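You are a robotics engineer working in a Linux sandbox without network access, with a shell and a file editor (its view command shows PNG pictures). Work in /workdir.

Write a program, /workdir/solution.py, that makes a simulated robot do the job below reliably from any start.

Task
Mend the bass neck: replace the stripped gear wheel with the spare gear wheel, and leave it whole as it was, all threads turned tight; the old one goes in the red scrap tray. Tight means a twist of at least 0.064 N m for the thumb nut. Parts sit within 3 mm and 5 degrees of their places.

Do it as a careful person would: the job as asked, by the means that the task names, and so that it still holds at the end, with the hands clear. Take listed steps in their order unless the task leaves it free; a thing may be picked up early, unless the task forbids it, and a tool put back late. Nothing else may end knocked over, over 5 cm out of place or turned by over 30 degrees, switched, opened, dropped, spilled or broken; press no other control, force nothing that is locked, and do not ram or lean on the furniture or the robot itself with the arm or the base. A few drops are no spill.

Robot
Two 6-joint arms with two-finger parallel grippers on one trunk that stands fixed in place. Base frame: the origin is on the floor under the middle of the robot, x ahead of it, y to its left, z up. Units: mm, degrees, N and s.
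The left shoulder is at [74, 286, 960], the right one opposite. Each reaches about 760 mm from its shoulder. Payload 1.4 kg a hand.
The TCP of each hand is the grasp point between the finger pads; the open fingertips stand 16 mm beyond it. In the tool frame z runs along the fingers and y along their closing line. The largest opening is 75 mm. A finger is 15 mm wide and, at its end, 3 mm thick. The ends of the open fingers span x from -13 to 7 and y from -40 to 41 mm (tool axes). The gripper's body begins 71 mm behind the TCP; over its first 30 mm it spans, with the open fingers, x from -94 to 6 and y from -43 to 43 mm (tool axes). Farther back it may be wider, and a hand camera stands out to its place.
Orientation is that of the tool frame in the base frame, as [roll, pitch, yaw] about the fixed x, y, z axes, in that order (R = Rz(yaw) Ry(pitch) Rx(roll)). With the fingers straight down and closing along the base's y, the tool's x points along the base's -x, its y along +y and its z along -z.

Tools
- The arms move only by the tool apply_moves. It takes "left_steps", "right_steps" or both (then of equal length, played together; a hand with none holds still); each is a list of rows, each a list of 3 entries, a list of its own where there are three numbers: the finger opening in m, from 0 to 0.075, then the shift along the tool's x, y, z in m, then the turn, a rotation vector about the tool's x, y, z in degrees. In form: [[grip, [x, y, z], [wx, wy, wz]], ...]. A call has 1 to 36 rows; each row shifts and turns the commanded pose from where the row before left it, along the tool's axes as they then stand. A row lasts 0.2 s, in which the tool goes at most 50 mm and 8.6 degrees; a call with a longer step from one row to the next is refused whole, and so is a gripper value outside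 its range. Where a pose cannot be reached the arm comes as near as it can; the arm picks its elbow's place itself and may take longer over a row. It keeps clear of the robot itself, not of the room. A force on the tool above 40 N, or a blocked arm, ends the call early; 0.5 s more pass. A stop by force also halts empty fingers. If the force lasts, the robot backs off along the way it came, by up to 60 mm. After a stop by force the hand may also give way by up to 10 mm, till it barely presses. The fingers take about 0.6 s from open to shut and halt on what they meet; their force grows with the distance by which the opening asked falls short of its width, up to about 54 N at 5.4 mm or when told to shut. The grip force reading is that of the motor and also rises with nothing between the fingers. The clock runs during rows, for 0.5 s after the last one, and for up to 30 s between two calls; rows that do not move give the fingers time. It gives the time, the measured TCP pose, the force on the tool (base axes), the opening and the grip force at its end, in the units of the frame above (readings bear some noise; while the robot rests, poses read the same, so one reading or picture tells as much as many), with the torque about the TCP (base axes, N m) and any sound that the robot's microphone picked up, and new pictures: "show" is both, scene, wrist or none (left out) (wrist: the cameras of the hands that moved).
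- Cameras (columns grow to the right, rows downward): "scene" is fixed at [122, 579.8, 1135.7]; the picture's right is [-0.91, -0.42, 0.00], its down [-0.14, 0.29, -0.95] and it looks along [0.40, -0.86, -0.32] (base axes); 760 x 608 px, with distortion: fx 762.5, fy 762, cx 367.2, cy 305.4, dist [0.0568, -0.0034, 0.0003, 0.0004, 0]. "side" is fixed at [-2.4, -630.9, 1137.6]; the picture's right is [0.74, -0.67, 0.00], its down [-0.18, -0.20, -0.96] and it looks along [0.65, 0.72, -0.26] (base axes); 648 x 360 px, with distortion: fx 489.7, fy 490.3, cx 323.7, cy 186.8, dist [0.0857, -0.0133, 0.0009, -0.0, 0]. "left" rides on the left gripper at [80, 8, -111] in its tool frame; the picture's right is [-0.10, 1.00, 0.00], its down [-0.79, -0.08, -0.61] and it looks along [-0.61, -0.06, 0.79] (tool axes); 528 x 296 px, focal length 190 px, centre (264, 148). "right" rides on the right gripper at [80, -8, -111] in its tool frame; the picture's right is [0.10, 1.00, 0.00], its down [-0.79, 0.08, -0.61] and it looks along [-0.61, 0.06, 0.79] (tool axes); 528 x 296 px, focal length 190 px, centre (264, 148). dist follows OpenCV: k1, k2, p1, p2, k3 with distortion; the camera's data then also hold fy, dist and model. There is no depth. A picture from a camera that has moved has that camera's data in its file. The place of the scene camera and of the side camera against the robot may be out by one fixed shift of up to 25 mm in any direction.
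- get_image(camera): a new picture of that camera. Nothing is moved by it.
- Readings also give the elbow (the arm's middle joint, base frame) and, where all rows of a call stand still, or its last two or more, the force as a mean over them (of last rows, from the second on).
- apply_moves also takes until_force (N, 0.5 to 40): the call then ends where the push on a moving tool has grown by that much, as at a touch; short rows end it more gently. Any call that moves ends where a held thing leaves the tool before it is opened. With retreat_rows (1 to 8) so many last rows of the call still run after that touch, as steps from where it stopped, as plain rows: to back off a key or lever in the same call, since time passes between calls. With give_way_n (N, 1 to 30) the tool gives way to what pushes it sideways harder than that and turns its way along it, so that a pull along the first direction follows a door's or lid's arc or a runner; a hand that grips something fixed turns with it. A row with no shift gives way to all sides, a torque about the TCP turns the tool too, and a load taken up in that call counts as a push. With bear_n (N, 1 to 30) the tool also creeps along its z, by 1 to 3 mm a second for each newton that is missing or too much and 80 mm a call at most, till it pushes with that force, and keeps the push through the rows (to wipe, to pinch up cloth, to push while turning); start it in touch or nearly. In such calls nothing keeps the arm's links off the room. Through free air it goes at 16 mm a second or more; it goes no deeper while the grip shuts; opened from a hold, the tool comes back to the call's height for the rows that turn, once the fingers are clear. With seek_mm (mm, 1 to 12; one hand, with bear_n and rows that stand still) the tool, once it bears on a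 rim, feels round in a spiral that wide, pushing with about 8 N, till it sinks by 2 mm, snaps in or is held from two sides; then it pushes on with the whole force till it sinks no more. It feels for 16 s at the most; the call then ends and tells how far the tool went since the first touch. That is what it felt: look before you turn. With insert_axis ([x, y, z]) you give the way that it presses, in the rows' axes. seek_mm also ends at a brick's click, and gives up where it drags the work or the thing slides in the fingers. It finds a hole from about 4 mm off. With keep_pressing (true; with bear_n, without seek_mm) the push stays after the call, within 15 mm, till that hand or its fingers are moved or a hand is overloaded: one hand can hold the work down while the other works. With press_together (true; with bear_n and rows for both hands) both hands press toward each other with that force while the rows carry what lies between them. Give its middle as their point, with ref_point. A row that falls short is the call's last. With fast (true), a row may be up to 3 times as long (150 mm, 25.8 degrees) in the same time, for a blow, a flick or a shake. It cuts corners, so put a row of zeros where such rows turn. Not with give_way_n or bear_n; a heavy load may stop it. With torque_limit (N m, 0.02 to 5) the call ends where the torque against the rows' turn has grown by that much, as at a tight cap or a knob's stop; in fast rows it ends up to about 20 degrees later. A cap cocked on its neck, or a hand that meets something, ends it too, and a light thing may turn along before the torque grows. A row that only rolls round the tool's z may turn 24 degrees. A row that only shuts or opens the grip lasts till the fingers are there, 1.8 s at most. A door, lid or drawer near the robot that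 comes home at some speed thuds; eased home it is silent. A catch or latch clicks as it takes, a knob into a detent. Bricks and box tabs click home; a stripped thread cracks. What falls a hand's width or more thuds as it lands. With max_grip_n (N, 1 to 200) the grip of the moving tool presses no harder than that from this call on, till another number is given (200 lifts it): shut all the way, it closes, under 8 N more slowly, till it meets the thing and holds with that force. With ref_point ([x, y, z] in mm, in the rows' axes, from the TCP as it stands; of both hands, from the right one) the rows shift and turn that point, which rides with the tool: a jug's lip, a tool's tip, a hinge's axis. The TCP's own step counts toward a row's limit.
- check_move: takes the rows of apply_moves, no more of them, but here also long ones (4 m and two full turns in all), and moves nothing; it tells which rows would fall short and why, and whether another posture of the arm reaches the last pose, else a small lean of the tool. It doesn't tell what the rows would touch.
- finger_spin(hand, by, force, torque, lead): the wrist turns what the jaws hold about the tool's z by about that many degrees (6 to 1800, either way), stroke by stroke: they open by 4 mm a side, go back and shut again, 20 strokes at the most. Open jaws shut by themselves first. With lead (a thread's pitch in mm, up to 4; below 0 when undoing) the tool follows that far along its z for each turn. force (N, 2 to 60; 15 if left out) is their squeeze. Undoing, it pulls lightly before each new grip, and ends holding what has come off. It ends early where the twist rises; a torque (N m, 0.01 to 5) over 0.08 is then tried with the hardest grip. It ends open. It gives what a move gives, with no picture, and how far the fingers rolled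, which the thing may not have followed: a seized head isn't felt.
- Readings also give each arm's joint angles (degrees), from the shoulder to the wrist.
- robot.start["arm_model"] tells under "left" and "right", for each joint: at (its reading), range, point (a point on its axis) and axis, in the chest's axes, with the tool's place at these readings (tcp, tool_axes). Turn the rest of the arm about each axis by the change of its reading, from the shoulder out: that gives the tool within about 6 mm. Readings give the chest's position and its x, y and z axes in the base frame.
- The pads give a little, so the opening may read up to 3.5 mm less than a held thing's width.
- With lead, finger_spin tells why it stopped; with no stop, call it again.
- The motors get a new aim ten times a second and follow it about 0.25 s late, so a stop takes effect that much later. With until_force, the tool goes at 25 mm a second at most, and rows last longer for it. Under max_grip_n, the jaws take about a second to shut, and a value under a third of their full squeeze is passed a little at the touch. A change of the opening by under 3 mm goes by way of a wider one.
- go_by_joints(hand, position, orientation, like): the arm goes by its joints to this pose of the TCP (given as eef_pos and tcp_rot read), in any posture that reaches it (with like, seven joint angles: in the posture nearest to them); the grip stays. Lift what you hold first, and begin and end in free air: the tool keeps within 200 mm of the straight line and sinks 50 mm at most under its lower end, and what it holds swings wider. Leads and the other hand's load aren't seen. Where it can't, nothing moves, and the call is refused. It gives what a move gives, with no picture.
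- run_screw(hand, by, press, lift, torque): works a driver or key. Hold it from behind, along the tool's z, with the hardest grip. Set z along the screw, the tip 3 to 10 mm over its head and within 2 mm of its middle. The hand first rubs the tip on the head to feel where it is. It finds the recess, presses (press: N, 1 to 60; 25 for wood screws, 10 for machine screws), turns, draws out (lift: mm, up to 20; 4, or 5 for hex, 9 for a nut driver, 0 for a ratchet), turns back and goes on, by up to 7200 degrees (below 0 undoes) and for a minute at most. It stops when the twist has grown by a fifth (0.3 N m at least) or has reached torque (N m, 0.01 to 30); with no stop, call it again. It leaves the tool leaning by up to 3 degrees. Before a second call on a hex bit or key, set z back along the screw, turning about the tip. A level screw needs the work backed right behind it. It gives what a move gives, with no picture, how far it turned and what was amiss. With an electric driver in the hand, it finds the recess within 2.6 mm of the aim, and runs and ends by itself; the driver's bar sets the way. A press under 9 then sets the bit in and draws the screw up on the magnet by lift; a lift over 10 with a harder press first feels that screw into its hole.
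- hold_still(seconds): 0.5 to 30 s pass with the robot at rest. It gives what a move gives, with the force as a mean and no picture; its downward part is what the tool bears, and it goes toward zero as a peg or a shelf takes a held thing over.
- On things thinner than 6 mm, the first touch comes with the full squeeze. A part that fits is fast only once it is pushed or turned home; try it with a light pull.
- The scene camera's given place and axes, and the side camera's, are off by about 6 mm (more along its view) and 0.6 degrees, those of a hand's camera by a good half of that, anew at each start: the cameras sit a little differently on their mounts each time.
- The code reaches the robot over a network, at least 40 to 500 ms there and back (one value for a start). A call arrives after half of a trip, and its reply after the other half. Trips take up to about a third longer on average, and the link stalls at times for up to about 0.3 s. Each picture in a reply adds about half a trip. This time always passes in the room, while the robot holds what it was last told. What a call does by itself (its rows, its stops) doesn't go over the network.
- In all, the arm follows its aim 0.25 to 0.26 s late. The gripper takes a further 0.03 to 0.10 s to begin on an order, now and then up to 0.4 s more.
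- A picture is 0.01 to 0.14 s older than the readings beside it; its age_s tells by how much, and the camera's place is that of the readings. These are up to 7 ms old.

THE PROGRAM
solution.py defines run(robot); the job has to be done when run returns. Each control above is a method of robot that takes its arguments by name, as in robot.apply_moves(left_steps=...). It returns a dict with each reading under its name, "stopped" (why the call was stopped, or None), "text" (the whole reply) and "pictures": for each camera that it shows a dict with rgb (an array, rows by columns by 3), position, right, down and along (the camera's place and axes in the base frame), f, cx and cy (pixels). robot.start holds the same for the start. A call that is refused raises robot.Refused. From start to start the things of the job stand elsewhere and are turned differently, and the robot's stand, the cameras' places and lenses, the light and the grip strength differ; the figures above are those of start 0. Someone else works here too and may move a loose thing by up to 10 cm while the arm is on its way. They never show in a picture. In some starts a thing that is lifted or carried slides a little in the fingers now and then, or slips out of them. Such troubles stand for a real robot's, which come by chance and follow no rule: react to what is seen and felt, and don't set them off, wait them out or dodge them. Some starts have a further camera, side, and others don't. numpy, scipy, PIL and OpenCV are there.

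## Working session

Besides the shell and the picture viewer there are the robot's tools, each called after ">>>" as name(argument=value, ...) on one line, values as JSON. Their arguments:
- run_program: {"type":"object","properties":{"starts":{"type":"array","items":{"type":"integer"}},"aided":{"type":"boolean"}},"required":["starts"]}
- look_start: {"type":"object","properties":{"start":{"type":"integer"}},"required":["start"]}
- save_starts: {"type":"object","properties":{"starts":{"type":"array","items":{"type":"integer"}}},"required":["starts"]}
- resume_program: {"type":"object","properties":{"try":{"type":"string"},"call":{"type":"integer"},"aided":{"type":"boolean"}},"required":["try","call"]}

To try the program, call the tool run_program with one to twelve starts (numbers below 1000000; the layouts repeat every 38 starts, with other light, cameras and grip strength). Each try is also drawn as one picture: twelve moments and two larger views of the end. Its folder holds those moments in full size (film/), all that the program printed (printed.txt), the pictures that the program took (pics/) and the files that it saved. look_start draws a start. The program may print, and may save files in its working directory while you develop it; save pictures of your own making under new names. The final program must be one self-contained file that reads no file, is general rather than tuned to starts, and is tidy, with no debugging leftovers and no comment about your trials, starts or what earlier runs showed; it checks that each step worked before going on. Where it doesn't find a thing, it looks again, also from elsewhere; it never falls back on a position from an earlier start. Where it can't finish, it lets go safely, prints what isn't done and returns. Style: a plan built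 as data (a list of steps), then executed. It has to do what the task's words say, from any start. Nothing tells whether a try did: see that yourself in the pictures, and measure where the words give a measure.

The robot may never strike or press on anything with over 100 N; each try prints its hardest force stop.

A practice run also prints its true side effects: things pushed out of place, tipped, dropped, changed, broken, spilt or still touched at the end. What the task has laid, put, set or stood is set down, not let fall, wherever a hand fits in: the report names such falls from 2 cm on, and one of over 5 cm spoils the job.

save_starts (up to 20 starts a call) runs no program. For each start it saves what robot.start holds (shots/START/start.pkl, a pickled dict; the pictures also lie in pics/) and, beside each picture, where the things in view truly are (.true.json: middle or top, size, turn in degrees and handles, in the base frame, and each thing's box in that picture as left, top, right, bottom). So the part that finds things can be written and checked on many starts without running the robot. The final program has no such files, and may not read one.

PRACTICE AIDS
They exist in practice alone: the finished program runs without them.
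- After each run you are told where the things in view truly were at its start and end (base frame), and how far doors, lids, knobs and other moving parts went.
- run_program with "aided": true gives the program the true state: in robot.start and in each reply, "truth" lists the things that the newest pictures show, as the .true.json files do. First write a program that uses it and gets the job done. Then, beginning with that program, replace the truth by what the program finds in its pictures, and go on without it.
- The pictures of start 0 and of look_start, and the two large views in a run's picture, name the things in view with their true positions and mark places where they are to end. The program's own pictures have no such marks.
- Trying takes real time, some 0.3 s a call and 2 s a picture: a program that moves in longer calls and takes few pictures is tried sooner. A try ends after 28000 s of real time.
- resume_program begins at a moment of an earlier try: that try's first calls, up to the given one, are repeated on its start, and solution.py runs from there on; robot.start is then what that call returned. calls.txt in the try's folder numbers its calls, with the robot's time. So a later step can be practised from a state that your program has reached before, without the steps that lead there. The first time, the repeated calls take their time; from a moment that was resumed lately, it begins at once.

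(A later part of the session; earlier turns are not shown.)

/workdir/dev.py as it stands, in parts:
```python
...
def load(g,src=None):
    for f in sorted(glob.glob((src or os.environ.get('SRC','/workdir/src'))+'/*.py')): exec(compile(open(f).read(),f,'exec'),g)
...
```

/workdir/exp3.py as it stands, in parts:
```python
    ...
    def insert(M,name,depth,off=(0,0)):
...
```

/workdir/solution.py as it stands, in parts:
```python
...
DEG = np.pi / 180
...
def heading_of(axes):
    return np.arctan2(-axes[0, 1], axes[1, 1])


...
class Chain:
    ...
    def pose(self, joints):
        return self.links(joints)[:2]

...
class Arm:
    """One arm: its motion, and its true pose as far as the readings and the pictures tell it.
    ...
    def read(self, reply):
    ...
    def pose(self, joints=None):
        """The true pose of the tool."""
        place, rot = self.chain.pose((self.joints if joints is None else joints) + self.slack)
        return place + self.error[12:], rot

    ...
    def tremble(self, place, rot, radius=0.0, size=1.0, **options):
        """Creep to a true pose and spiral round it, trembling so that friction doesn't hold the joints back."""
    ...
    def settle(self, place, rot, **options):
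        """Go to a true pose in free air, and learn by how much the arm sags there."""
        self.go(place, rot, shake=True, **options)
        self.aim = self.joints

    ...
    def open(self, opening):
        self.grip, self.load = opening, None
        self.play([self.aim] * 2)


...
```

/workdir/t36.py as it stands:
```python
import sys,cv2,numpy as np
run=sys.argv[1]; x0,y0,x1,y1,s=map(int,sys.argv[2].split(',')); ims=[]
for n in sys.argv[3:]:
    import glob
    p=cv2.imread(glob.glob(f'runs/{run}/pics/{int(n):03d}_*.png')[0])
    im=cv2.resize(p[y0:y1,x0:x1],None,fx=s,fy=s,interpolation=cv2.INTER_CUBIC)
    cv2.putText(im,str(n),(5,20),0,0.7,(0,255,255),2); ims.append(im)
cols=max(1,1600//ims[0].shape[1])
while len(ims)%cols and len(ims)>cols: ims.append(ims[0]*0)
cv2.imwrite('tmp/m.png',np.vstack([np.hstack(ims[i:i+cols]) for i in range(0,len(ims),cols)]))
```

View /workdir/tmp/m.png

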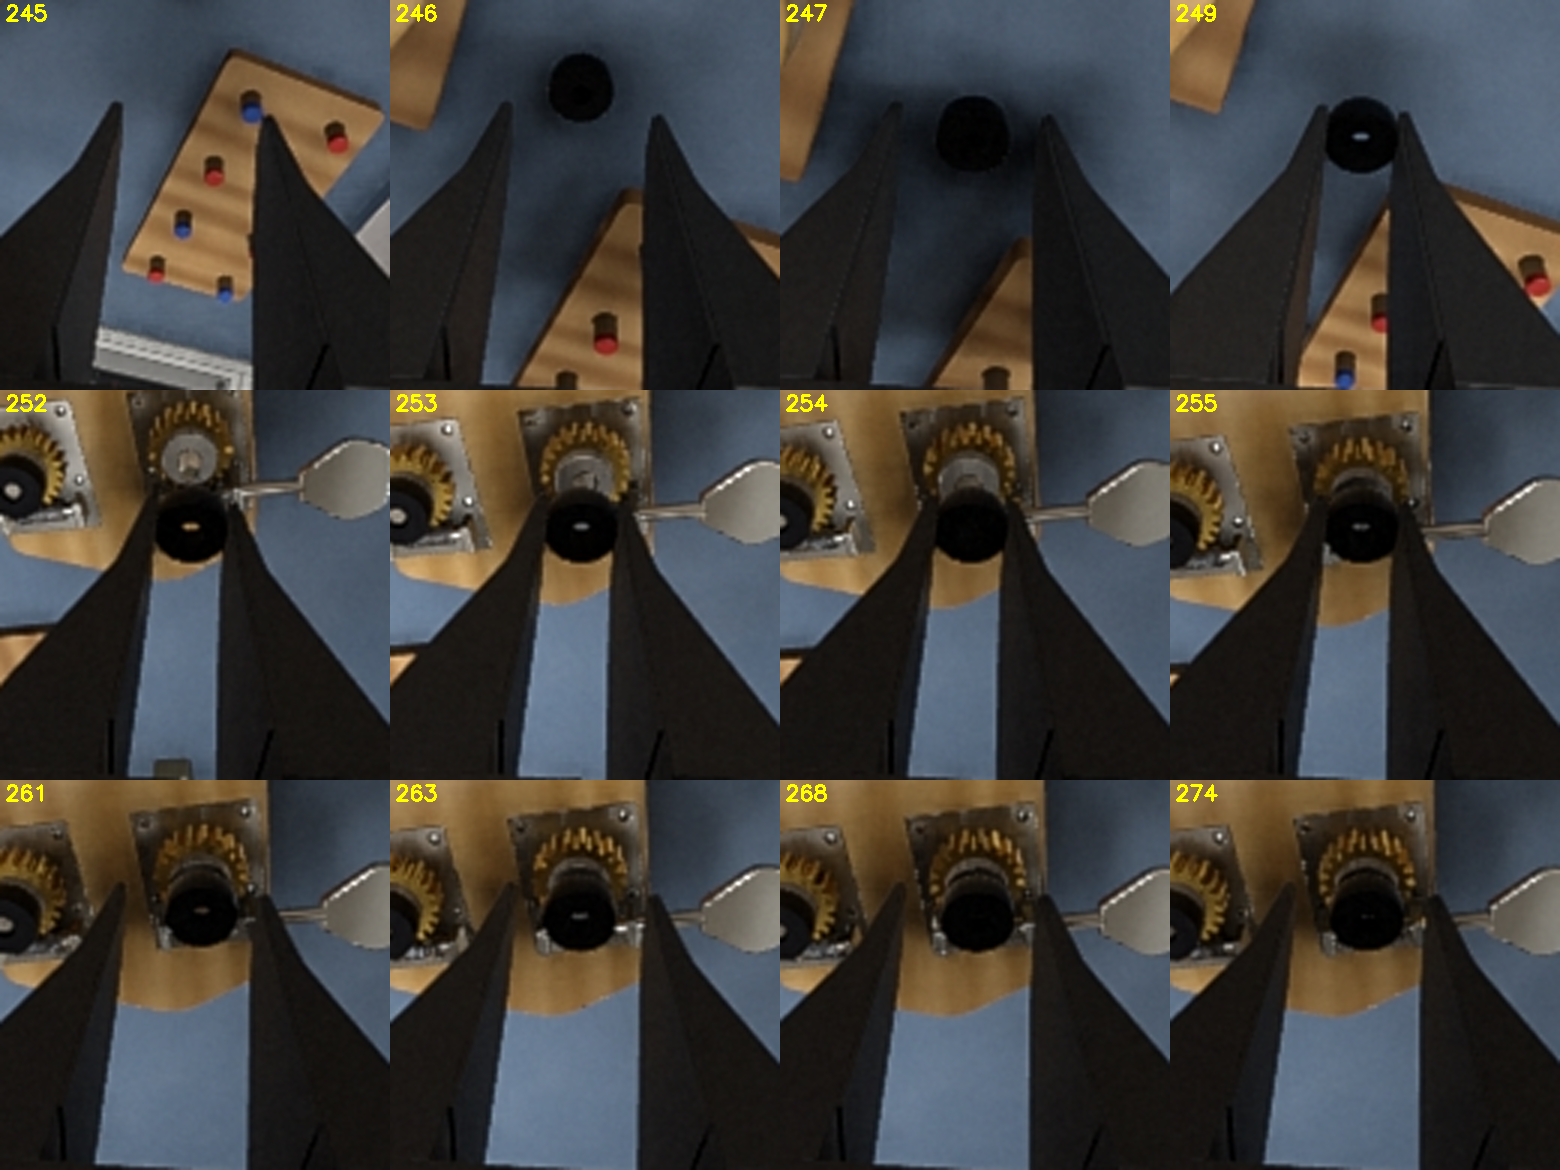

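```bash
cd /workdir; python t36.py 030_start161 0,0,528,296,1 237 238 241 242 243 245 246 247 249; cp tmp/m.png tmp/m1.png; python t36.py 030_start162 0,0,528,296,1 237 238 242 244 245 246 248 250 253 254 255 260 267 268 269; ls runs/030_start162/pics | grep png | tr '\n' ' ' | cut -c700-1200; for n in 241 242 243 245 246 247; do cat runs/030_start161/pics/${n}_right.json; echo; done
```

```text
 191_left.png 194_right.png 195_right.png 196_right.png 199_right.png 201_right.png 202_right.png 203_right.png 204_right.png 209_right.png 210_right.png 212_right.png 213_right.png 214_right.png 216_right.png 219_right.png 220_right.png 221_right.png 222_right.png 226_right.png 227_right.png 229_right.png 231_right.png 233_right.png 234_right.png 235_right.png 237_right.png 238_right.png 241_right.png 242_right.png 244_right.png 245_right.png 246_right.png 248_right.png 250_right.png 253_left.pn
{"position": [367.7, -41.4, 974.1], "right": [-0.9981, 0.0531, -0.0327], "down": [0.0213, 0.7827, 0.622], "along": [0.0586, 0.6201, -0.7823], "f": 190.5, "cx": 264.0, "cy": 148.0, "age_s": 0.023}
{"position": [372.1, -37.2, 895.1], "right": [-0.9986, 0.051, 0.0171], "down": [0.0514, 0.8143, 0.5782], "along": [0.0156, 0.5782, -0.8158], "f": 190.5, "cx": 264.0, "cy": 148.0, "age_s": 0.054}
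{"position": [370.8, -38.6, 871.4], "right": [-0.9986, 0.0504, 0.0171], "down": [0.051, 0.8133, 0.5796], "along": [0.0152, 0.5796, -0.8148], "f": 190.5, "cx": 264.0, "cy": 148.0, "age_s": 0.053}
{"position": [340.5, -34.1, 973.1], "right": [-0.9221, 0.3862, -0.0224], "down": [0.2862, 0.7201, 0.632], "along": [0.2603, 0.5764, -0.7746], "f": 190.5, "cx": 264.0, "cy": 148.0, "age_s": 0.043}
{"position": [344.5, -30.2, 896.1], "right": [-0.9198, 0.3923, 0.0067], "down": [0.324, 0.7495, 0.5773], "along": [0.2214, 0.5332, -0.8165], "f": 190.5, "cx": 264.0, "cy": 148.0, "age_s": 0.051}
{"position": [344.6, -31.5, 870.7], "right": [-0.9228, 0.3853, 0.0014], "down": [0.3134, 0.7485, 0.5843], "along": [0.2241, 0.5396, -0.8115], "f": 190.5, "cx": 264.0, "cy": 148.0, "age_s": 0.022}
```

View /workdir/tmp/m1.png

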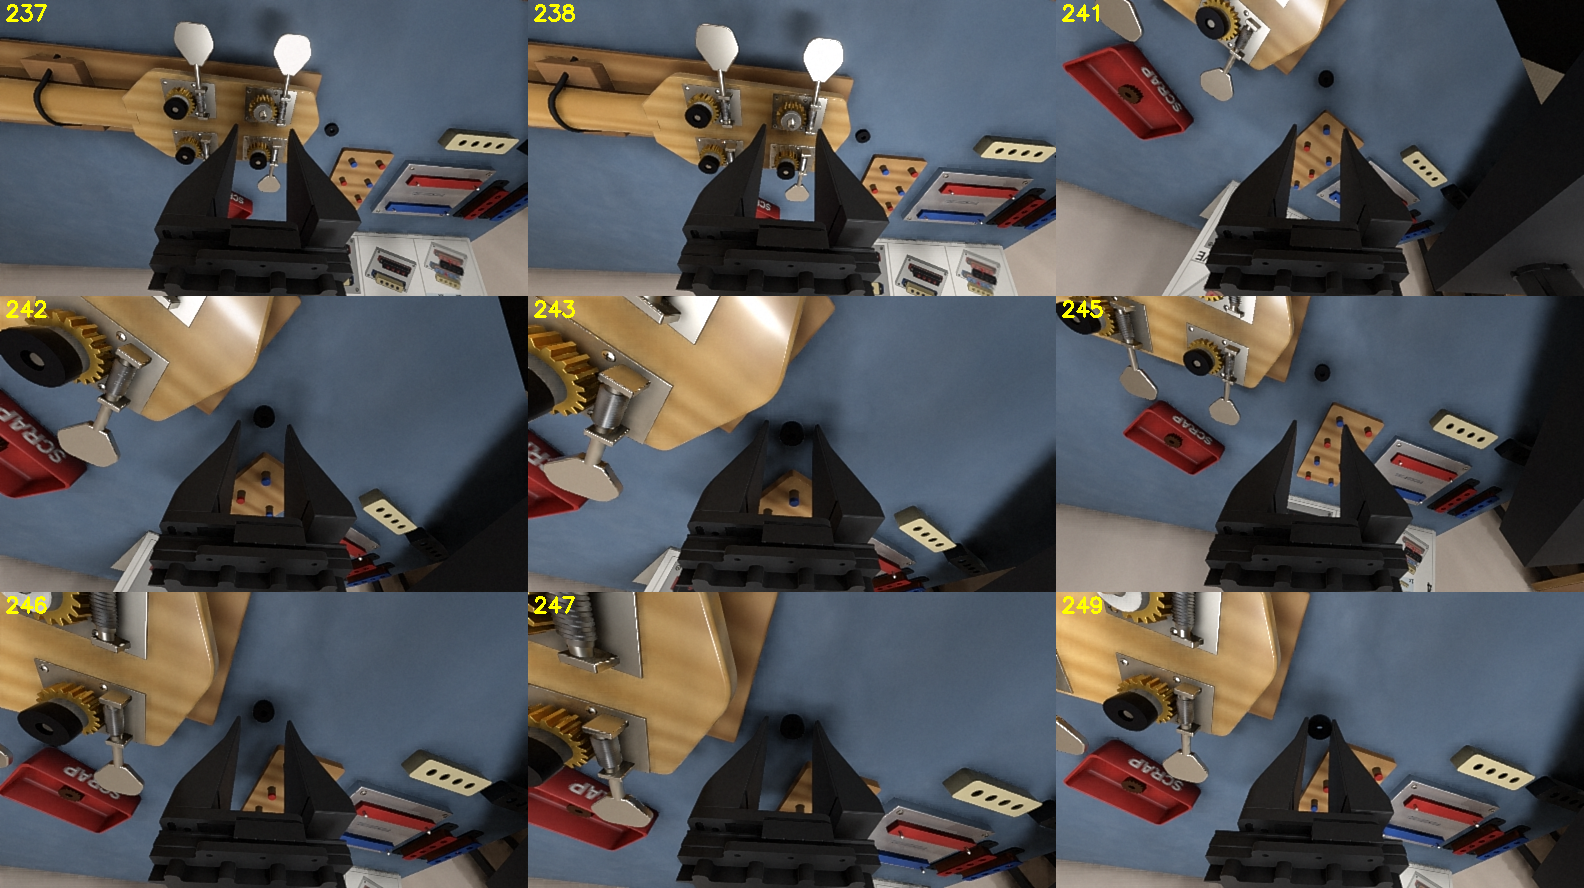

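View /workdir/tmp/m.png

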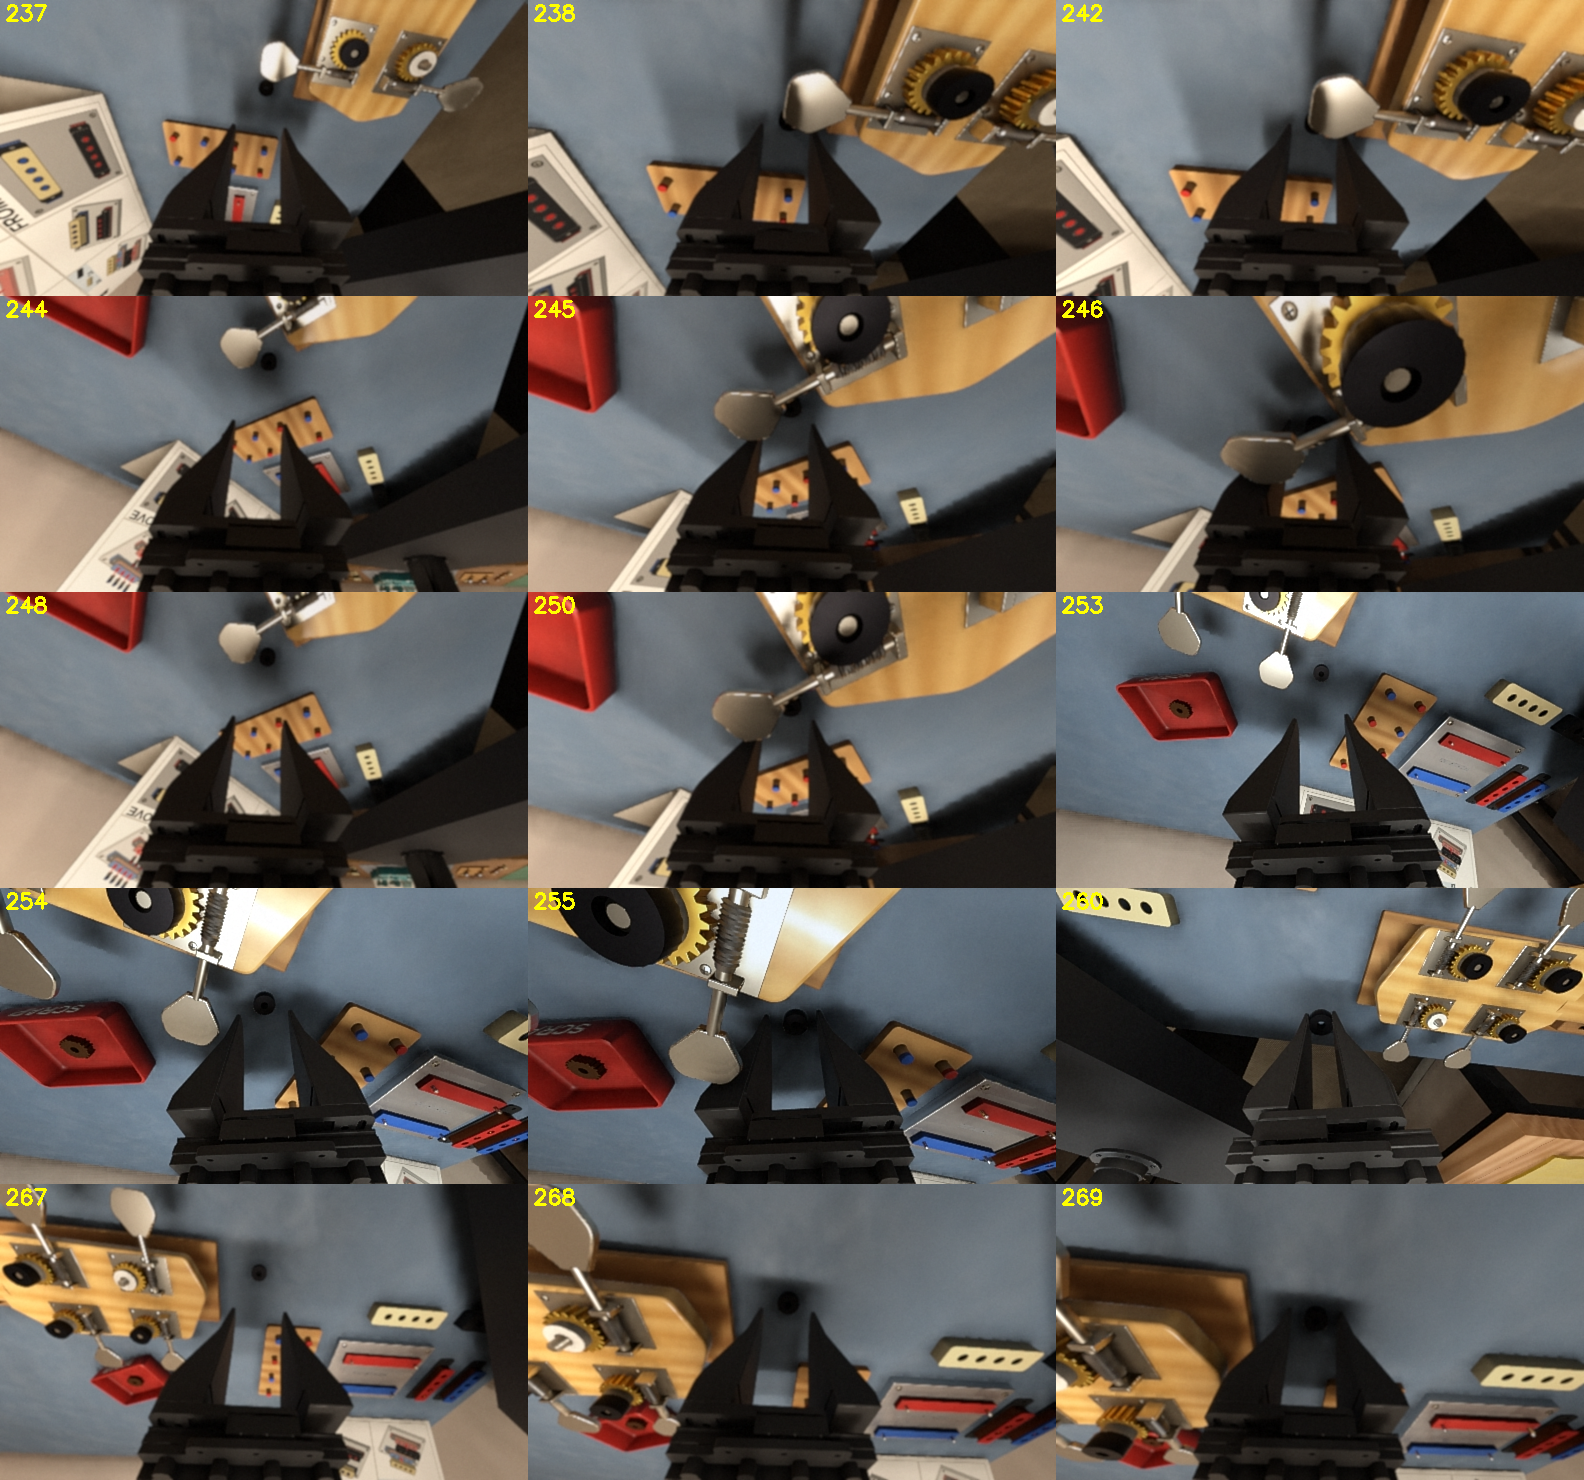

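```bash
cd /workdir; sed -n '186,212p' runs/030_start162/calls.txt | tr '\n' ';'; cat > peek.py <<'E'
def run(robot):
    print(robot.start["text"])
E
cp peek.py solution.py
```

```text
186 693.0 s apply_moves;187 697.9 s apply_moves;188 700.5 s apply_moves;189 705.7 s apply_moves;190 711.7 s apply_moves;191 716.5 s apply_moves;192 719.6 s apply_moves;193 723.4 s apply_moves;194 728.3 s apply_moves;195 734.1 s apply_moves;196 737.6 s apply_moves;197 742.5 s apply_moves;198 748.0 s apply_moves;199 752.8 s apply_moves;200 757.6 s apply_moves;201 762.1 s apply_moves;202 765.3 s apply_moves;203 772.9 s apply_moves;204 777.8 s apply_moves;205 784.2 s apply_moves;206 791.7 s apply_moves;207 798.9 s apply_moves;208 803.7 s apply_moves;209 809.9 s apply_moves;210 811.5 s apply_moves;211 817.1 s apply_moves;212 825.1 s apply_moves;
```

>>> resume_program(try="030_start161", call=199, aided=true)

```text
start 161: the program ran to its end; ended at 766 s after 0 calls; force stops 1, the hardest at 40 N; side effects: none; picture: runs/032_start161/film.png
truly, at the start (base frame, mm): brass gear wheel middle [458.0, -114.0, 805.0], turned 135.0 degrees; nylon thrust washer middle [458.0, -114.0, 812.0], turned 135.0 degrees; brass gear wheel middle [496.0, -76.0, 805.0], turned 135.0 degrees; nylon thrust washer middle [496.0, -76.0, 812.0], turned 135.0 degrees; spare gear wheel middle [314.0, 33.0, 744.0], turned -135.0 degrees; nylon thrust washer middle [404.0, -61.0, 812.0], turned 135.0 degrees; brass gear wheel middle [443.0, -23.0, 805.0], turned 135.0 degrees; nylon thrust washer middle [443.0, -23.0, 812.0], turned 135.0 degrees; thumb nut middle [458.0, -114.0, 818.0], turned 135.0 degrees; thumb nut middle [496.0, -76.0, 818.0], turned 135.0 degrees;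 thumb nut middle [404.0, -61.0, 818.0], turned 135.0 degrees; thumb nut middle [443.0, -23.0, 818.0], turned 135.0 degrees; stripped gear wheel middle [404.0, -61.0, 805.0], turned 135.0 degrees; red scrap tray top [611.0, 58.0, 744.0], turned -79.0 degrees; red pole magnet middle [339.0, 144.0, 752.0], turned -45.0 degrees; blue pole magnet middle [371.0, 113.0, 752.0], turned -45.0 degrees
truly, at the end (base frame, mm): brass gear wheel middle [458.0, -115.0, 805.0], turned 135.0 degrees; nylon thrust washer middle [458.0, -115.0, 812.0], turned 135.0 degrees; brass gear wheel middle [496.0, -77.0, 805.0], turned 135.0 degrees; nylon thrust washer middle [496.0, -77.0, 812.0], turned 135.0 degrees; spare gear wheel middle [404.0, -61.0, 805.0], turned 136.0 degrees; nylon thrust washer middle [405.0, -61.0, 812.0], turned 135.0 degrees; brass gear wheel middle [442.0, -23.0, 805.0], turned 135.0 degrees; nylon thrust washer middle [442.0, -23.0, 812.0], turned 135.0 degrees; thumb nut middle [458.0, -115.0, 818.0], turned 135.0 degrees; thumb nut middle [496.0, -76.0, 818.0], turned 135.0 degrees; thumb nut middle [369.0, 47.0, 744.0], turned 81.0 degrees; thumb nut middle [442.0, -23.0, 818.0], turned 135.0 degrees; stripped gear wheel middle [626.0, 56.0, 748.0], turned -123.0 degrees; red scrap tray top [611.0, 58.0, 744.0], turned -79.0 degrees; blue pole magnet middle [371.0, 113.0, 752.0], turned -45.0 degrees; red pole magnet middle [400.0, 143.0, 752.0], turned -45.0 degrees
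clock: 765.9
left_eef_pos: [251.2, 313.3, 1010.1]
left_tcp_rot: [178.4, 3.2, 178.3]
left_contact_force: [-0.7, -0.7, 1.3]
left_torque: [0.01, 0.0, 0.03]
left_opening: 75.0
left_gripper_force: 0.0
left_joint angles: [-2.0, -10.6, 0.0, 106.9, 80.4, 91.4, -3.7]
left_elbow: [30.9, 298.9, 1218.8]
right_eef_pos: [372.8, 39.4, 757.6]
right_tcp_rot: [179.4, -2.3, -98.5]
right_contact_force: [-1.9, -1.1, -0.2]
right_torque: [0.0, 0.01, 0.02]
right_opening: 35.6
right_gripper_force: 0.1
right_joint angles: [50.4, 67.7, 0.0, 50.9, 63.8, 90.7, -31.1]
right_elbow: [227.9, -96.1, 1059.9]
right joints allow a turn about the tool's z of: [150.0, -80.0]
chest position: [-0.1, 0.2, 960.0]
chest axes: [[1.0, 0.0, 0.0], [0.0, 1.0, 0.0], [0.0, 0.0, 1.0]]
stops so far: 1, the hardest at 40 N
stopped in row 19 (right hand): the force on the tool passed its limit at 40 N (the readings are from after the stop); the commanded pose is now the measured one
```

```bash
cd /workdir; cat > exp10.py <<'E'
import sys; sys.path.insert(0,'/workdir')
from dev import *
load(globals())
def run(robot):
    st=pickle.load(open('/workdir/shots/9/start.pkl','rb'))
    class R:
        start=st; Refused=robot.Refused; apply_moves=staticmethod(robot.apply_moves); get_image=staticmethod(robot.get_image)
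    a=Arm(R,'right'); a.read(robot.start); a.aim=a.joints; a.grip=36
    p,M=a.pose(); print(p,heading_of(M)/DEG)
    z0=757.6   # reading at about the mat
    for xy in [(372.8,39.4),(335,20),(392,62)]:
        for size in (1.0,0.7):
            out=[]
            for k in range(7):
                q=np.array([*xy,z0+25+0.6*k])
                a.settle(q,M,step=8.)
                try: a.tremble(np.array([*xy,z0-9]),M,size=size); s='ok'
                except Stopped as e: s='STOP'+str(e)[37:41]
                out.append('%s d%s F%s'%(s,np.round(a.pose()[0]-[*xy,z0],1).tolist(),a.reply['right_contact_force'][2]))
            print(xy,size,round(np.degrees(a.joints[2])),' | '.join(out))
E
cp exp10.py solution.py
```

```text
(no output)
```

>>> resume_program(try="030_start161", call=199, aided=true)

```text
start 161: the program crashed; ended at 1080 s after 56 calls; force stops 1, the hardest at 40 N; side effects: none; picture: runs/033_start161/film.png
truly, at the start (base frame, mm): brass gear wheel middle [458.0, -114.0, 805.0], turned 135.0 degrees; nylon thrust washer middle [458.0, -114.0, 812.0], turned 135.0 degrees; brass gear wheel middle [496.0, -76.0, 805.0], turned 135.0 degrees; nylon thrust washer middle [496.0, -76.0, 812.0], turned 135.0 degrees; spare gear wheel middle [314.0, 33.0, 744.0], turned -135.0 degrees; nylon thrust washer middle [404.0, -61.0, 812.0], turned 135.0 degrees; brass gear wheel middle [443.0, -23.0, 805.0], turned 135.0 degrees; nylon thrust washer middle [443.0, -23.0, 812.0], turned 135.0 degrees; thumb nut middle [458.0, -114.0, 818.0], turned 135.0 degrees; thumb nut middle [496.0, -76.0, 818.0], turned 135.0 degrees; thumb nut middle [404.0, -61.0, 818.0], turned 135.0 degrees; thumb nut middle [443.0, -23.0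, 818.0], turned 135.0 degrees; stripped gear wheel middle [404.0, -61.0, 805.0], turned 135.0 degrees; red scrap tray top [611.0, 58.0, 744.0], turned -79.0 degrees; red pole magnet middle [339.0, 144.0, 752.0], turned -45.0 degrees; blue pole magnet middle [371.0, 113.0, 752.0], turned -45.0 degrees
truly, at the end (base frame, mm): brass gear wheel middle [458.0, -115.0, 805.0], turned 135.0 degrees; nylon thrust washer middle [458.0, -115.0, 812.0], turned 135.0 degrees; brass gear wheel middle [496.0, -77.0, 805.0], turned 135.0 degrees; nylon thrust washer middle [496.0, -77.0, 812.0], turned 135.0 degrees; spare gear wheel middle [404.0, -61.0, 805.0], turned 136.0 degrees; nylon thrust washer middle [405.0, -61.0, 812.0], turned 135.0 degrees; brass gear wheel middle [442.0, -23.0, 805.0], turned 135.0 degrees; nylon thrust washer middle [442.0, -23.0, 812.0], turned 135.0 degrees; thumb nut middle [458.0, -115.0, 818.0], turned 135.0 degrees; thumb nut middle [496.0, -76.0, 818.0], turned 135.0 degrees; thumb nut middle [365.0, 46.0, 744.0], turned 74.0 degrees; thumb nut middle [442.0, -23.0, 818.0], turned 135.0 degrees; stripped gear wheel middle [626.0, 56.0, 748.0], turned -123.0 degrees; red scrap tray top [611.0, 58.0, 744.0], turned -79.0 degrees; blue pole magnet middle [371.0, 113.0, 752.0], turned -45.0 degrees; red pole magnet middle [339.0, 144.0, 752.0], turned -45.0 degrees
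[372.80 39.40 757.60] 81.47596500975659
(372.8, 39.4) 1.0 51 ok d[1.1, 3.0, 0.1] F1.9 | ok d[2.8, 2.9, 0.2] F1.5 | ok d[0.9, -0.2, -0.4] F3.3 | ok d[0.7, 0.5, -0.6] F2.5 | ok d[-0.0, 0.7, -0.4] F3.5 | ok d[1.8, 3.7, -0.3] F4.4 | ok d[2.0, 1.5, -0.5] F2.4
(372.8, 39.4) 0.7 51 ok d[1.0, 1.5, -0.2] F2.7 | ok d[1.9, 2.5, -0.3] F3.7 | ok d[0.7, 1.2, -0.5] F3.1 | ok d[2.2, 1.8, -0.4] F2.5 | ok d[2.6, 2.1, 0.2] F1.2 | ok d[-0.1, -0.6, -0.7] F2.7 | ok d[0.6, 1.8, -0.6] F3.1
(335, 20) 1.0 72 ok d[-0.8, 0.8, -0.2] F1.9 | ok d[2.4, 1.5, -0.3] F4.7 | ok d[1.8, 2.5, -0.5] F2.1 | ok d[0.2, 0.1, -0.8] F3.2 | ok d[1.0, 1.7, -0.4] F3.6 | ok d[2.5, 2.8, -0.1] F0.8 | ok d[1.9, 1.9, -0.2] F1.7
(335, 20) 0.7 72 ok d[1.9, 3.3, -0.5] F2.5 | ok d[-0.2, 0.2, -1.0] F3.0 | ok d[0.8, 0.9, -0.4] F3.4 | ok d[0.1, 0.1, -1.0] F5.0 | ok d[0.4, -0.1, -0.7] F3.5 | ok d[0.4, -0.3, -0.6] F2.6 | ok d[1.1, 2.3, -0.5] F3.1
Traceback (most recent call last):
  File "solution.py", line 16, in run
    a.settle(q,M,step=8.)
    ~~~~~~~~^^^^^^^^^^^^^
  File "/workdir/src/b_arm.py", line 234, in settle
    self.go(place, rot, shake=True, **options)
    ~~~~~~~^^^^^^^^^^^^^^^^^^^^^^^^^^^^^^^^^^^
  File "/workdir/src/b_arm.py", line 228, in go
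    path = self.line(place, rot, step, arch)
  File "/workdir/src/b_arm.py", line 189, in line
    raise OutOfReach(f"the {self.side} arm can't reach {np.round(place)}")
<run_path>.OutOfReach: the right arm can't reach [392.00 62.00 783.00]
```

```bash
cd /workdir; sed -i 's/for xy in \[.*\]:/for xy in [(372.8,39.4),(381,48)]:/; s/for size in (1.0,0.7)/for size in (1.3,1.7)/' exp10.py; cp exp10.py solution.py
```

```text
(no output)
```

>>> resume_program(try="030_start161", call=199, aided=true)

```text
start 161: the program ran to its end; ended at 1081 s after 56 calls; force stops 1, the hardest at 40 N; side effects: none; picture: runs/034_start161/film.png
truly, at the start (base frame, mm): brass gear wheel middle [458.0, -114.0, 805.0], turned 135.0 degrees; nylon thrust washer middle [458.0, -114.0, 812.0], turned 135.0 degrees; brass gear wheel middle [496.0, -76.0, 805.0], turned 135.0 degrees; nylon thrust washer middle [496.0, -76.0, 812.0], turned 135.0 degrees; spare gear wheel middle [314.0, 33.0, 744.0], turned -135.0 degrees; nylon thrust washer middle [404.0, -61.0, 812.0], turned 135.0 degrees; brass gear wheel middle [443.0, -23.0, 805.0], turned 135.0 degrees; nylon thrust washer middle [443.0, -23.0, 812.0], turned 135.0 degrees; thumb nut middle [458.0, -114.0, 818.0], turned 135.0 degrees; thumb nut middle [496.0, -76.0, 818.0], turned 135.0 degrees; thumb nut middle [404.0, -61.0, 818.0], turned 135.0 degrees; thumb nut middle [443.0, -23.0, 818.0], turned 135.0 degrees; stripped gear wheel middle [404.0, -61.0, 805.0], turned 135.0 degrees; red scrap tray top [611.0, 58.0, 744.0], turned -79.0 degrees; red pole magnet middle [339.0, 144.0, 752.0], turned -45.0 degrees; blue pole magnet middle [371.0, 113.0, 752.0], turned -45.0 degrees
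truly, at the end (base frame, mm): brass gear wheel middle [458.0, -115.0, 805.0], turned 135.0 degrees; nylon thrust washer middle [458.0, -115.0, 812.0], turned 135.0 degrees; brass gear wheel middle [496.0, -77.0, 805.0], turned 135.0 degrees; nylon thrust washer middle [496.0, -77.0, 812.0], turned 135.0 degrees; spare gear wheel middle [404.0, -61.0, 805.0], turned 136.0 degrees; nylon thrust washer middle [405.0, -61.0, 812.0], turned 135.0 degrees; brass gear wheel middle [442.0, -23.0, 805.0], turned 135.0 degrees; nylon thrust washer middle [442.0, -23.0, 812.0], turned 135.0 degrees; thumb nut middle [458.0, -115.0, 818.0], turned 135.0 degrees; thumb nut middle [496.0, -76.0, 818.0], turned 135.0 degrees; thumb nut middle [370.0, 47.0, 744.0], turned 79.0 degrees; thumb nut middle [442.0, -23.0, 818.0], turned 135.0 degrees; stripped gear wheel middle [626.0, 56.0, 748.0], turned -123.0 degrees; red scrap tray top [611.0, 58.0, 744.0], turned -79.0 degrees; blue pole magnet middle [371.0, 113.0, 752.0], turned -45.0 degrees; red pole magnet middle [400.0, 143.0, 752.0], turned -45.0 degrees
[372.80 39.40 757.60] 81.47596500975659
(372.8, 39.4) 1.3 51 ok d[1.5, 1.1, -0.3] F2.6 | ok d[1.4, 1.8, -0.3] F3.3 | ok d[-0.0, -0.5, -0.3] F3.0 | ok d[0.9, 0.3, -0.3] F2.5 | ok d[1.4, 1.9, -0.2] F2.2 | ok d[1.7, 2.2, -0.2] F3.5 | ok d[2.5, 2.6, -0.3] F4.2
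(372.8, 39.4) 1.7 50 ok d[2.3, 2.4, -0.2] F3.1 | ok d[2.0, 1.5, 0.3] F1.8 | ok d[2.1, 3.0, -0.4] F2.3 | ok d[2.3, 0.3, -0.4] F1.9 | ok d[1.0, 1.3, -0.4] F0.9 | ok d[0.5, -0.5, -0.6] F3.0 | ok d[0.8, 3.0, -0.6] F4.8
(381, 48) 1.3 42 ok d[0.8, 0.1, 0.2] F2.6 | ok d[1.9, 1.6, -0.3] F2.1 | ok d[1.8, 1.5, -0.2] F3.8 | ok d[2.1, 0.4, -0.5] F4.5 | ok d[2.1, 1.6, -0.2] F3.6 | ok d[2.9, 2.3, -0.1] F2.5 | ok d[2.5, 2.3, -0.2] F2.7
(381, 48) 1.7 41 ok d[2.8, 3.7, -0.1] F2.4 | ok d[2.0, 3.0, -0.3] F2.0 | ok d[2.3, 2.6, 0.0] F1.9 | ok d[3.8, 1.3, -0.2] F3.0 | ok d[2.2, 0.9, -0.3] F4.1 | ok d[2.2, 4.2, 0.5] F1.6 | ok d[2.4, 2.4, -0.2] F3.0
```

```bash
cd /workdir; cat > peek.py <<'E'
def run(robot):
    print("\n".join(l for l in robot.start["text"].split("\n") if not l.startswith(("left","chest"))))
E
cp peek.py solution.py; for n in 237 238 242 244 245 246 248 250; do cat runs/030_start162/pics/${n}_right.json | cut -c1-140; echo; done
```

```text
{"position": [495.2, 8.2, 976.3], "right": [-0.6035, -0.7948, -0.0642], "down": [-0.6664, 0.4586, 0.5879], "along": [-0.4378, 0.3975, -0.806

{"position": [501.1, 15.8, 895.5], "right": [-0.6025, -0.7981, 0.0043], "down": [-0.6387, 0.4853, 0.5972], "along": [-0.4786, 0.3571, -0.802

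{"position": [501.0, 15.2, 890.7], "right": [-0.6032, -0.7974, 0.0109], "down": [-0.6357, 0.489, 0.5973], "along": [-0.4816, 0.3534, -0.802]

{"position": [451.9, -39.1, 958.6], "right": [-0.9729, -0.2155, -0.0832], "down": [-0.2035, 0.6291, 0.7502], "along": [-0.1094, 0.7469, -0.6

{"position": [458.2, -31.9, 881.0], "right": [-0.9754, -0.2193, -0.02], "down": [-0.1638, 0.6616, 0.7317], "along": [-0.1472, 0.717, -0.6814

{"position": [457.0, -32.8, 856.8], "right": [-0.9748, -0.2219, -0.0205], "down": [-0.1665, 0.6644, 0.7286], "along": [-0.148, 0.7137, -0.68

{"position": [452.5, -38.4, 958.0], "right": [-0.9721, -0.2217, -0.0768], "down": [-0.2024, 0.6273, 0.752], "along": [-0.1185, 0.7465, -0.65

{"position": [457.4, -31.9, 879.3], "right": [-0.9757, -0.2183, -0.0227], "down": [-0.1659, 0.6661, 0.7272], "along": [-0.1436, 0.7132, -0.6
```

>>> resume_program(try="030_start162", call=201, aided=true)

```text
start 162: the program ran to its end; ended at 762 s after 0 calls; force stops 1, the hardest at 40 N; side effects: none; picture: runs/035_start162/film.png
truly, at the start (base frame, mm): brass gear wheel middle [458.0, -114.0, 805.0], turned 135.0 degrees; nylon thrust washer middle [458.0, -114.0, 812.0], turned 135.0 degrees; brass gear wheel middle [496.0, -76.0, 805.0], turned 135.0 degrees; nylon thrust washer middle [496.0, -76.0, 812.0], turned 135.0 degrees; spare gear wheel middle [305.0, 22.0, 744.0], turned 159.0 degrees; nylon thrust washer middle [404.0, -61.0, 812.0], turned 135.0 degrees; brass gear wheel middle [443.0, -23.0, 805.0], turned 135.0 degrees; nylon thrust washer middle [443.0, -23.0, 812.0], turned 135.0 degrees; thumb nut middle [458.0, -114.0, 818.0], turned 135.0 degrees; thumb nut middle [496.0, -76.0, 818.0], turned 135.0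 degrees; thumb nut middle [404.0, -61.0, 818.0], turned 135.0 degrees; thumb nut middle [443.0, -23.0, 818.0], turned 135.0 degrees; stripped gear wheel middle [404.0, -61.0, 805.0], turned 135.0 degrees; red scrap tray top [616.0, 32.0, 744.0], turned -18.0 degrees; red pole magnet middle [339.0, 144.0, 752.0], turned -45.0 degrees; blue pole magnet middle [371.0, 113.0, 752.0], turned -45.0 degrees
truly, at the end (base frame, mm): brass gear wheel middle [459.0, -114.0, 805.0], turned 135.0 degrees; nylon thrust washer middle [459.0, -114.0, 812.0], turned 135.0 degrees; brass gear wheel middle [497.0, -76.0, 805.0], turned 135.0 degrees; nylon thrust washer middle [497.0, -76.0, 812.0], turned 135.0 degrees; spare gear wheel middle [405.0, -60.0, 805.0], turned 67.0 degrees; nylon thrust washer middle [405.0, -60.0, 812.0], turned -88.0 degrees; brass gear wheel middle [443.0, -22.0, 805.0], turned 135.0 degrees; nylon thrust washer middle [443.0, -22.0, 812.0], turned 135.0 degrees; thumb nut middle [459.0, -114.0, 818.0], turned 135.0 degrees; thumb nut middle [497.0, -76.0, 818.0], turned 135.0 degrees; thumb nut middle [439.0, 61.0, 744.0], turned 36.0 degrees; thumb nut middle [443.0, -22.0, 818.0], turned 135.0 degrees; stripped gear wheel middle [627.0, 32.0, 748.0], turned -23.0 degrees; red scrap tray top [616.0, 32.0, 744.0], turned -18.0 degrees; blue pole magnet middle [371.0, 113.0, 752.0], turned -45.0 degrees; red pole magnet middle [400.0, 143.0, 752.0], turned -45.0 degrees
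clock: 762.1
right_eef_pos: [438.7, 63.3, 760.0]
right_tcp_rot: [-179.7, 9.1, -82.6]
right_contact_force: [1.6, 2.0, 0.7]
right_torque: [0.01, -0.06, 0.06]
right_opening: 35.5
right_gripper_force: 0.1
right_joint angles: [45.3, 75.3, 0.0, 33.5, 65.3, 83.0, -51.7]
right_elbow: [253.9, -104.0, 1027.1]
right joints allow a turn about the tool's z of: [10.0, -60.0]
stops so far: 1, the hardest at 40 N
stopped in row 18 (right hand): the force on the tool passed its limit at 40 N (the readings are from after the stop); the commanded pose is now the measured one
```

```bash
cd /workdir; sed -i 's/for xy in \[.*\]:/for xy in [(438.7,63.3)]:/; s/for size in (1.3,1.7)/for size in (1.0,0.6,0.0)/; s/z0=757.6/z0=759.5/; s#shots/9/#shots/10/#' exp10.py; sed -i 's/a.aim=a.joints; a.grip=36/a.aim=a.joints; a.grip=36; a.room=lambda j:1.0/' exp10.py; cp exp10.py solution.py
```

```text
(no output)
```

>>> resume_program(try="030_start162", call=201, aided=true)

```text
start 162: the program ran to its end; ended at 991 s after 42 calls; force stops 2, the hardest at 40 N; side effects: none; picture: runs/036_start162/film.png
truly, at the start (base frame, mm): brass gear wheel middle [458.0, -114.0, 805.0], turned 135.0 degrees; nylon thrust washer middle [458.0, -114.0, 812.0], turned 135.0 degrees; brass gear wheel middle [496.0, -76.0, 805.0], turned 135.0 degrees; nylon thrust washer middle [496.0, -76.0, 812.0], turned 135.0 degrees; spare gear wheel middle [305.0, 22.0, 744.0], turned 159.0 degrees; nylon thrust washer middle [404.0, -61.0, 812.0], turned 135.0 degrees; brass gear wheel middle [443.0, -23.0, 805.0], turned 135.0 degrees; nylon thrust washer middle [443.0, -23.0, 812.0], turned 135.0 degrees; thumb nut middle [458.0, -114.0, 818.0], turned 135.0 degrees; thumb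 nut middle [496.0, -76.0, 818.0], turned 135.0 degrees; thumb nut middle [404.0, -61.0, 818.0], turned 135.0 degrees; thumb nut middle [443.0, -23.0, 818.0], turned 135.0 degrees; stripped gear wheel middle [404.0, -61.0, 805.0], turned 135.0 degrees; red scrap tray top [616.0, 32.0, 744.0], turned -18.0 degrees; red pole magnet middle [339.0, 144.0, 752.0], turned -45.0 degrees; blue pole magnet middle [371.0, 113.0, 752.0], turned -45.0 degrees
truly, at the end (base frame, mm): brass gear wheel middle [459.0, -114.0, 805.0], turned 135.0 degrees; nylon thrust washer middle [459.0, -114.0, 812.0], turned 135.0 degrees; brass gear wheel middle [497.0, -76.0, 805.0], turned 135.0 degrees; nylon thrust washer middle [497.0, -76.0, 812.0], turned 135.0 degrees; spare gear wheel middle [405.0, -60.0, 805.0], turned 67.0 degrees; nylon thrust washer middle [405.0, -60.0, 812.0], turned -88.0 degrees; brass gear wheel middle [443.0, -22.0, 805.0], turned 135.0 degrees; nylon thrust washer middle [443.0, -22.0, 812.0], turned 135.0 degrees; thumb nut middle [459.0, -114.0, 818.0], turned 135.0 degrees; thumb nut middle [497.0, -76.0, 818.0], turned 135.0 degrees; thumb nut middle [439.0, 61.0, 744.0], turned 36.0 degrees; thumb nut middle [443.0, -22.0, 818.0], turned 135.0 degrees; stripped gear wheel middle [627.0, 32.0, 748.0], turned -23.0 degrees; red scrap tray top [616.0, 32.0, 744.0], turned -18.0 degrees; blue pole magnet middle [371.0, 113.0, 752.0], turned -45.0 degrees; red pole magnet middle [400.0, 143.0, 752.0], turned -45.0 degrees
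[438.70 63.30 760.00] 97.35258027806293
(438.7, 63.3) 1.0 33 ok d[1.7, 1.4, 0.2] F2.7 | ok d[1.6, 3.1, 0.8] F2.4 | STOP 22  d[1.5, 4.1, 1.0] F0.1 | ok d[0.9, 0.7, 0.4] F3.5 | ok d[1.0, 0.8, 0.4] F3.4 | ok d[1.2, 3.9, -0.0] F3.2 | ok d[1.9, 2.6, 0.3] F2.9
(438.7, 63.3) 0.6 33 ok d[1.1, 2.3, 0.5] F1.4 | ok d[1.7, 1.9, 0.5] F2.2 | ok d[1.6, 1.6, 0.4] F3.2 | ok d[1.6, 1.6, 0.3] F1.6 | ok d[1.1, 2.2, 0.5] F2.0 | ok d[2.3, 2.6, 0.3] F2.0 | ok d[1.0, 1.1, 0.2] F2.5
(438.7, 63.3) 0.0 30 ok d[-0.4, -0.7, 0.0] F3.1 | ok d[0.6, 0.1, 0.3] F2.4 | ok d[-0.2, 1.0, 0.1] F2.5 | ok d[1.9, 2.9, 0.4] F1.6 | ok d[-0.5, -0.1, 0.1] F3.1 | ok d[0.2, 1.5, 0.2] F3.4 | ok d[1.2, 2.2, 0.2] F1.5
```

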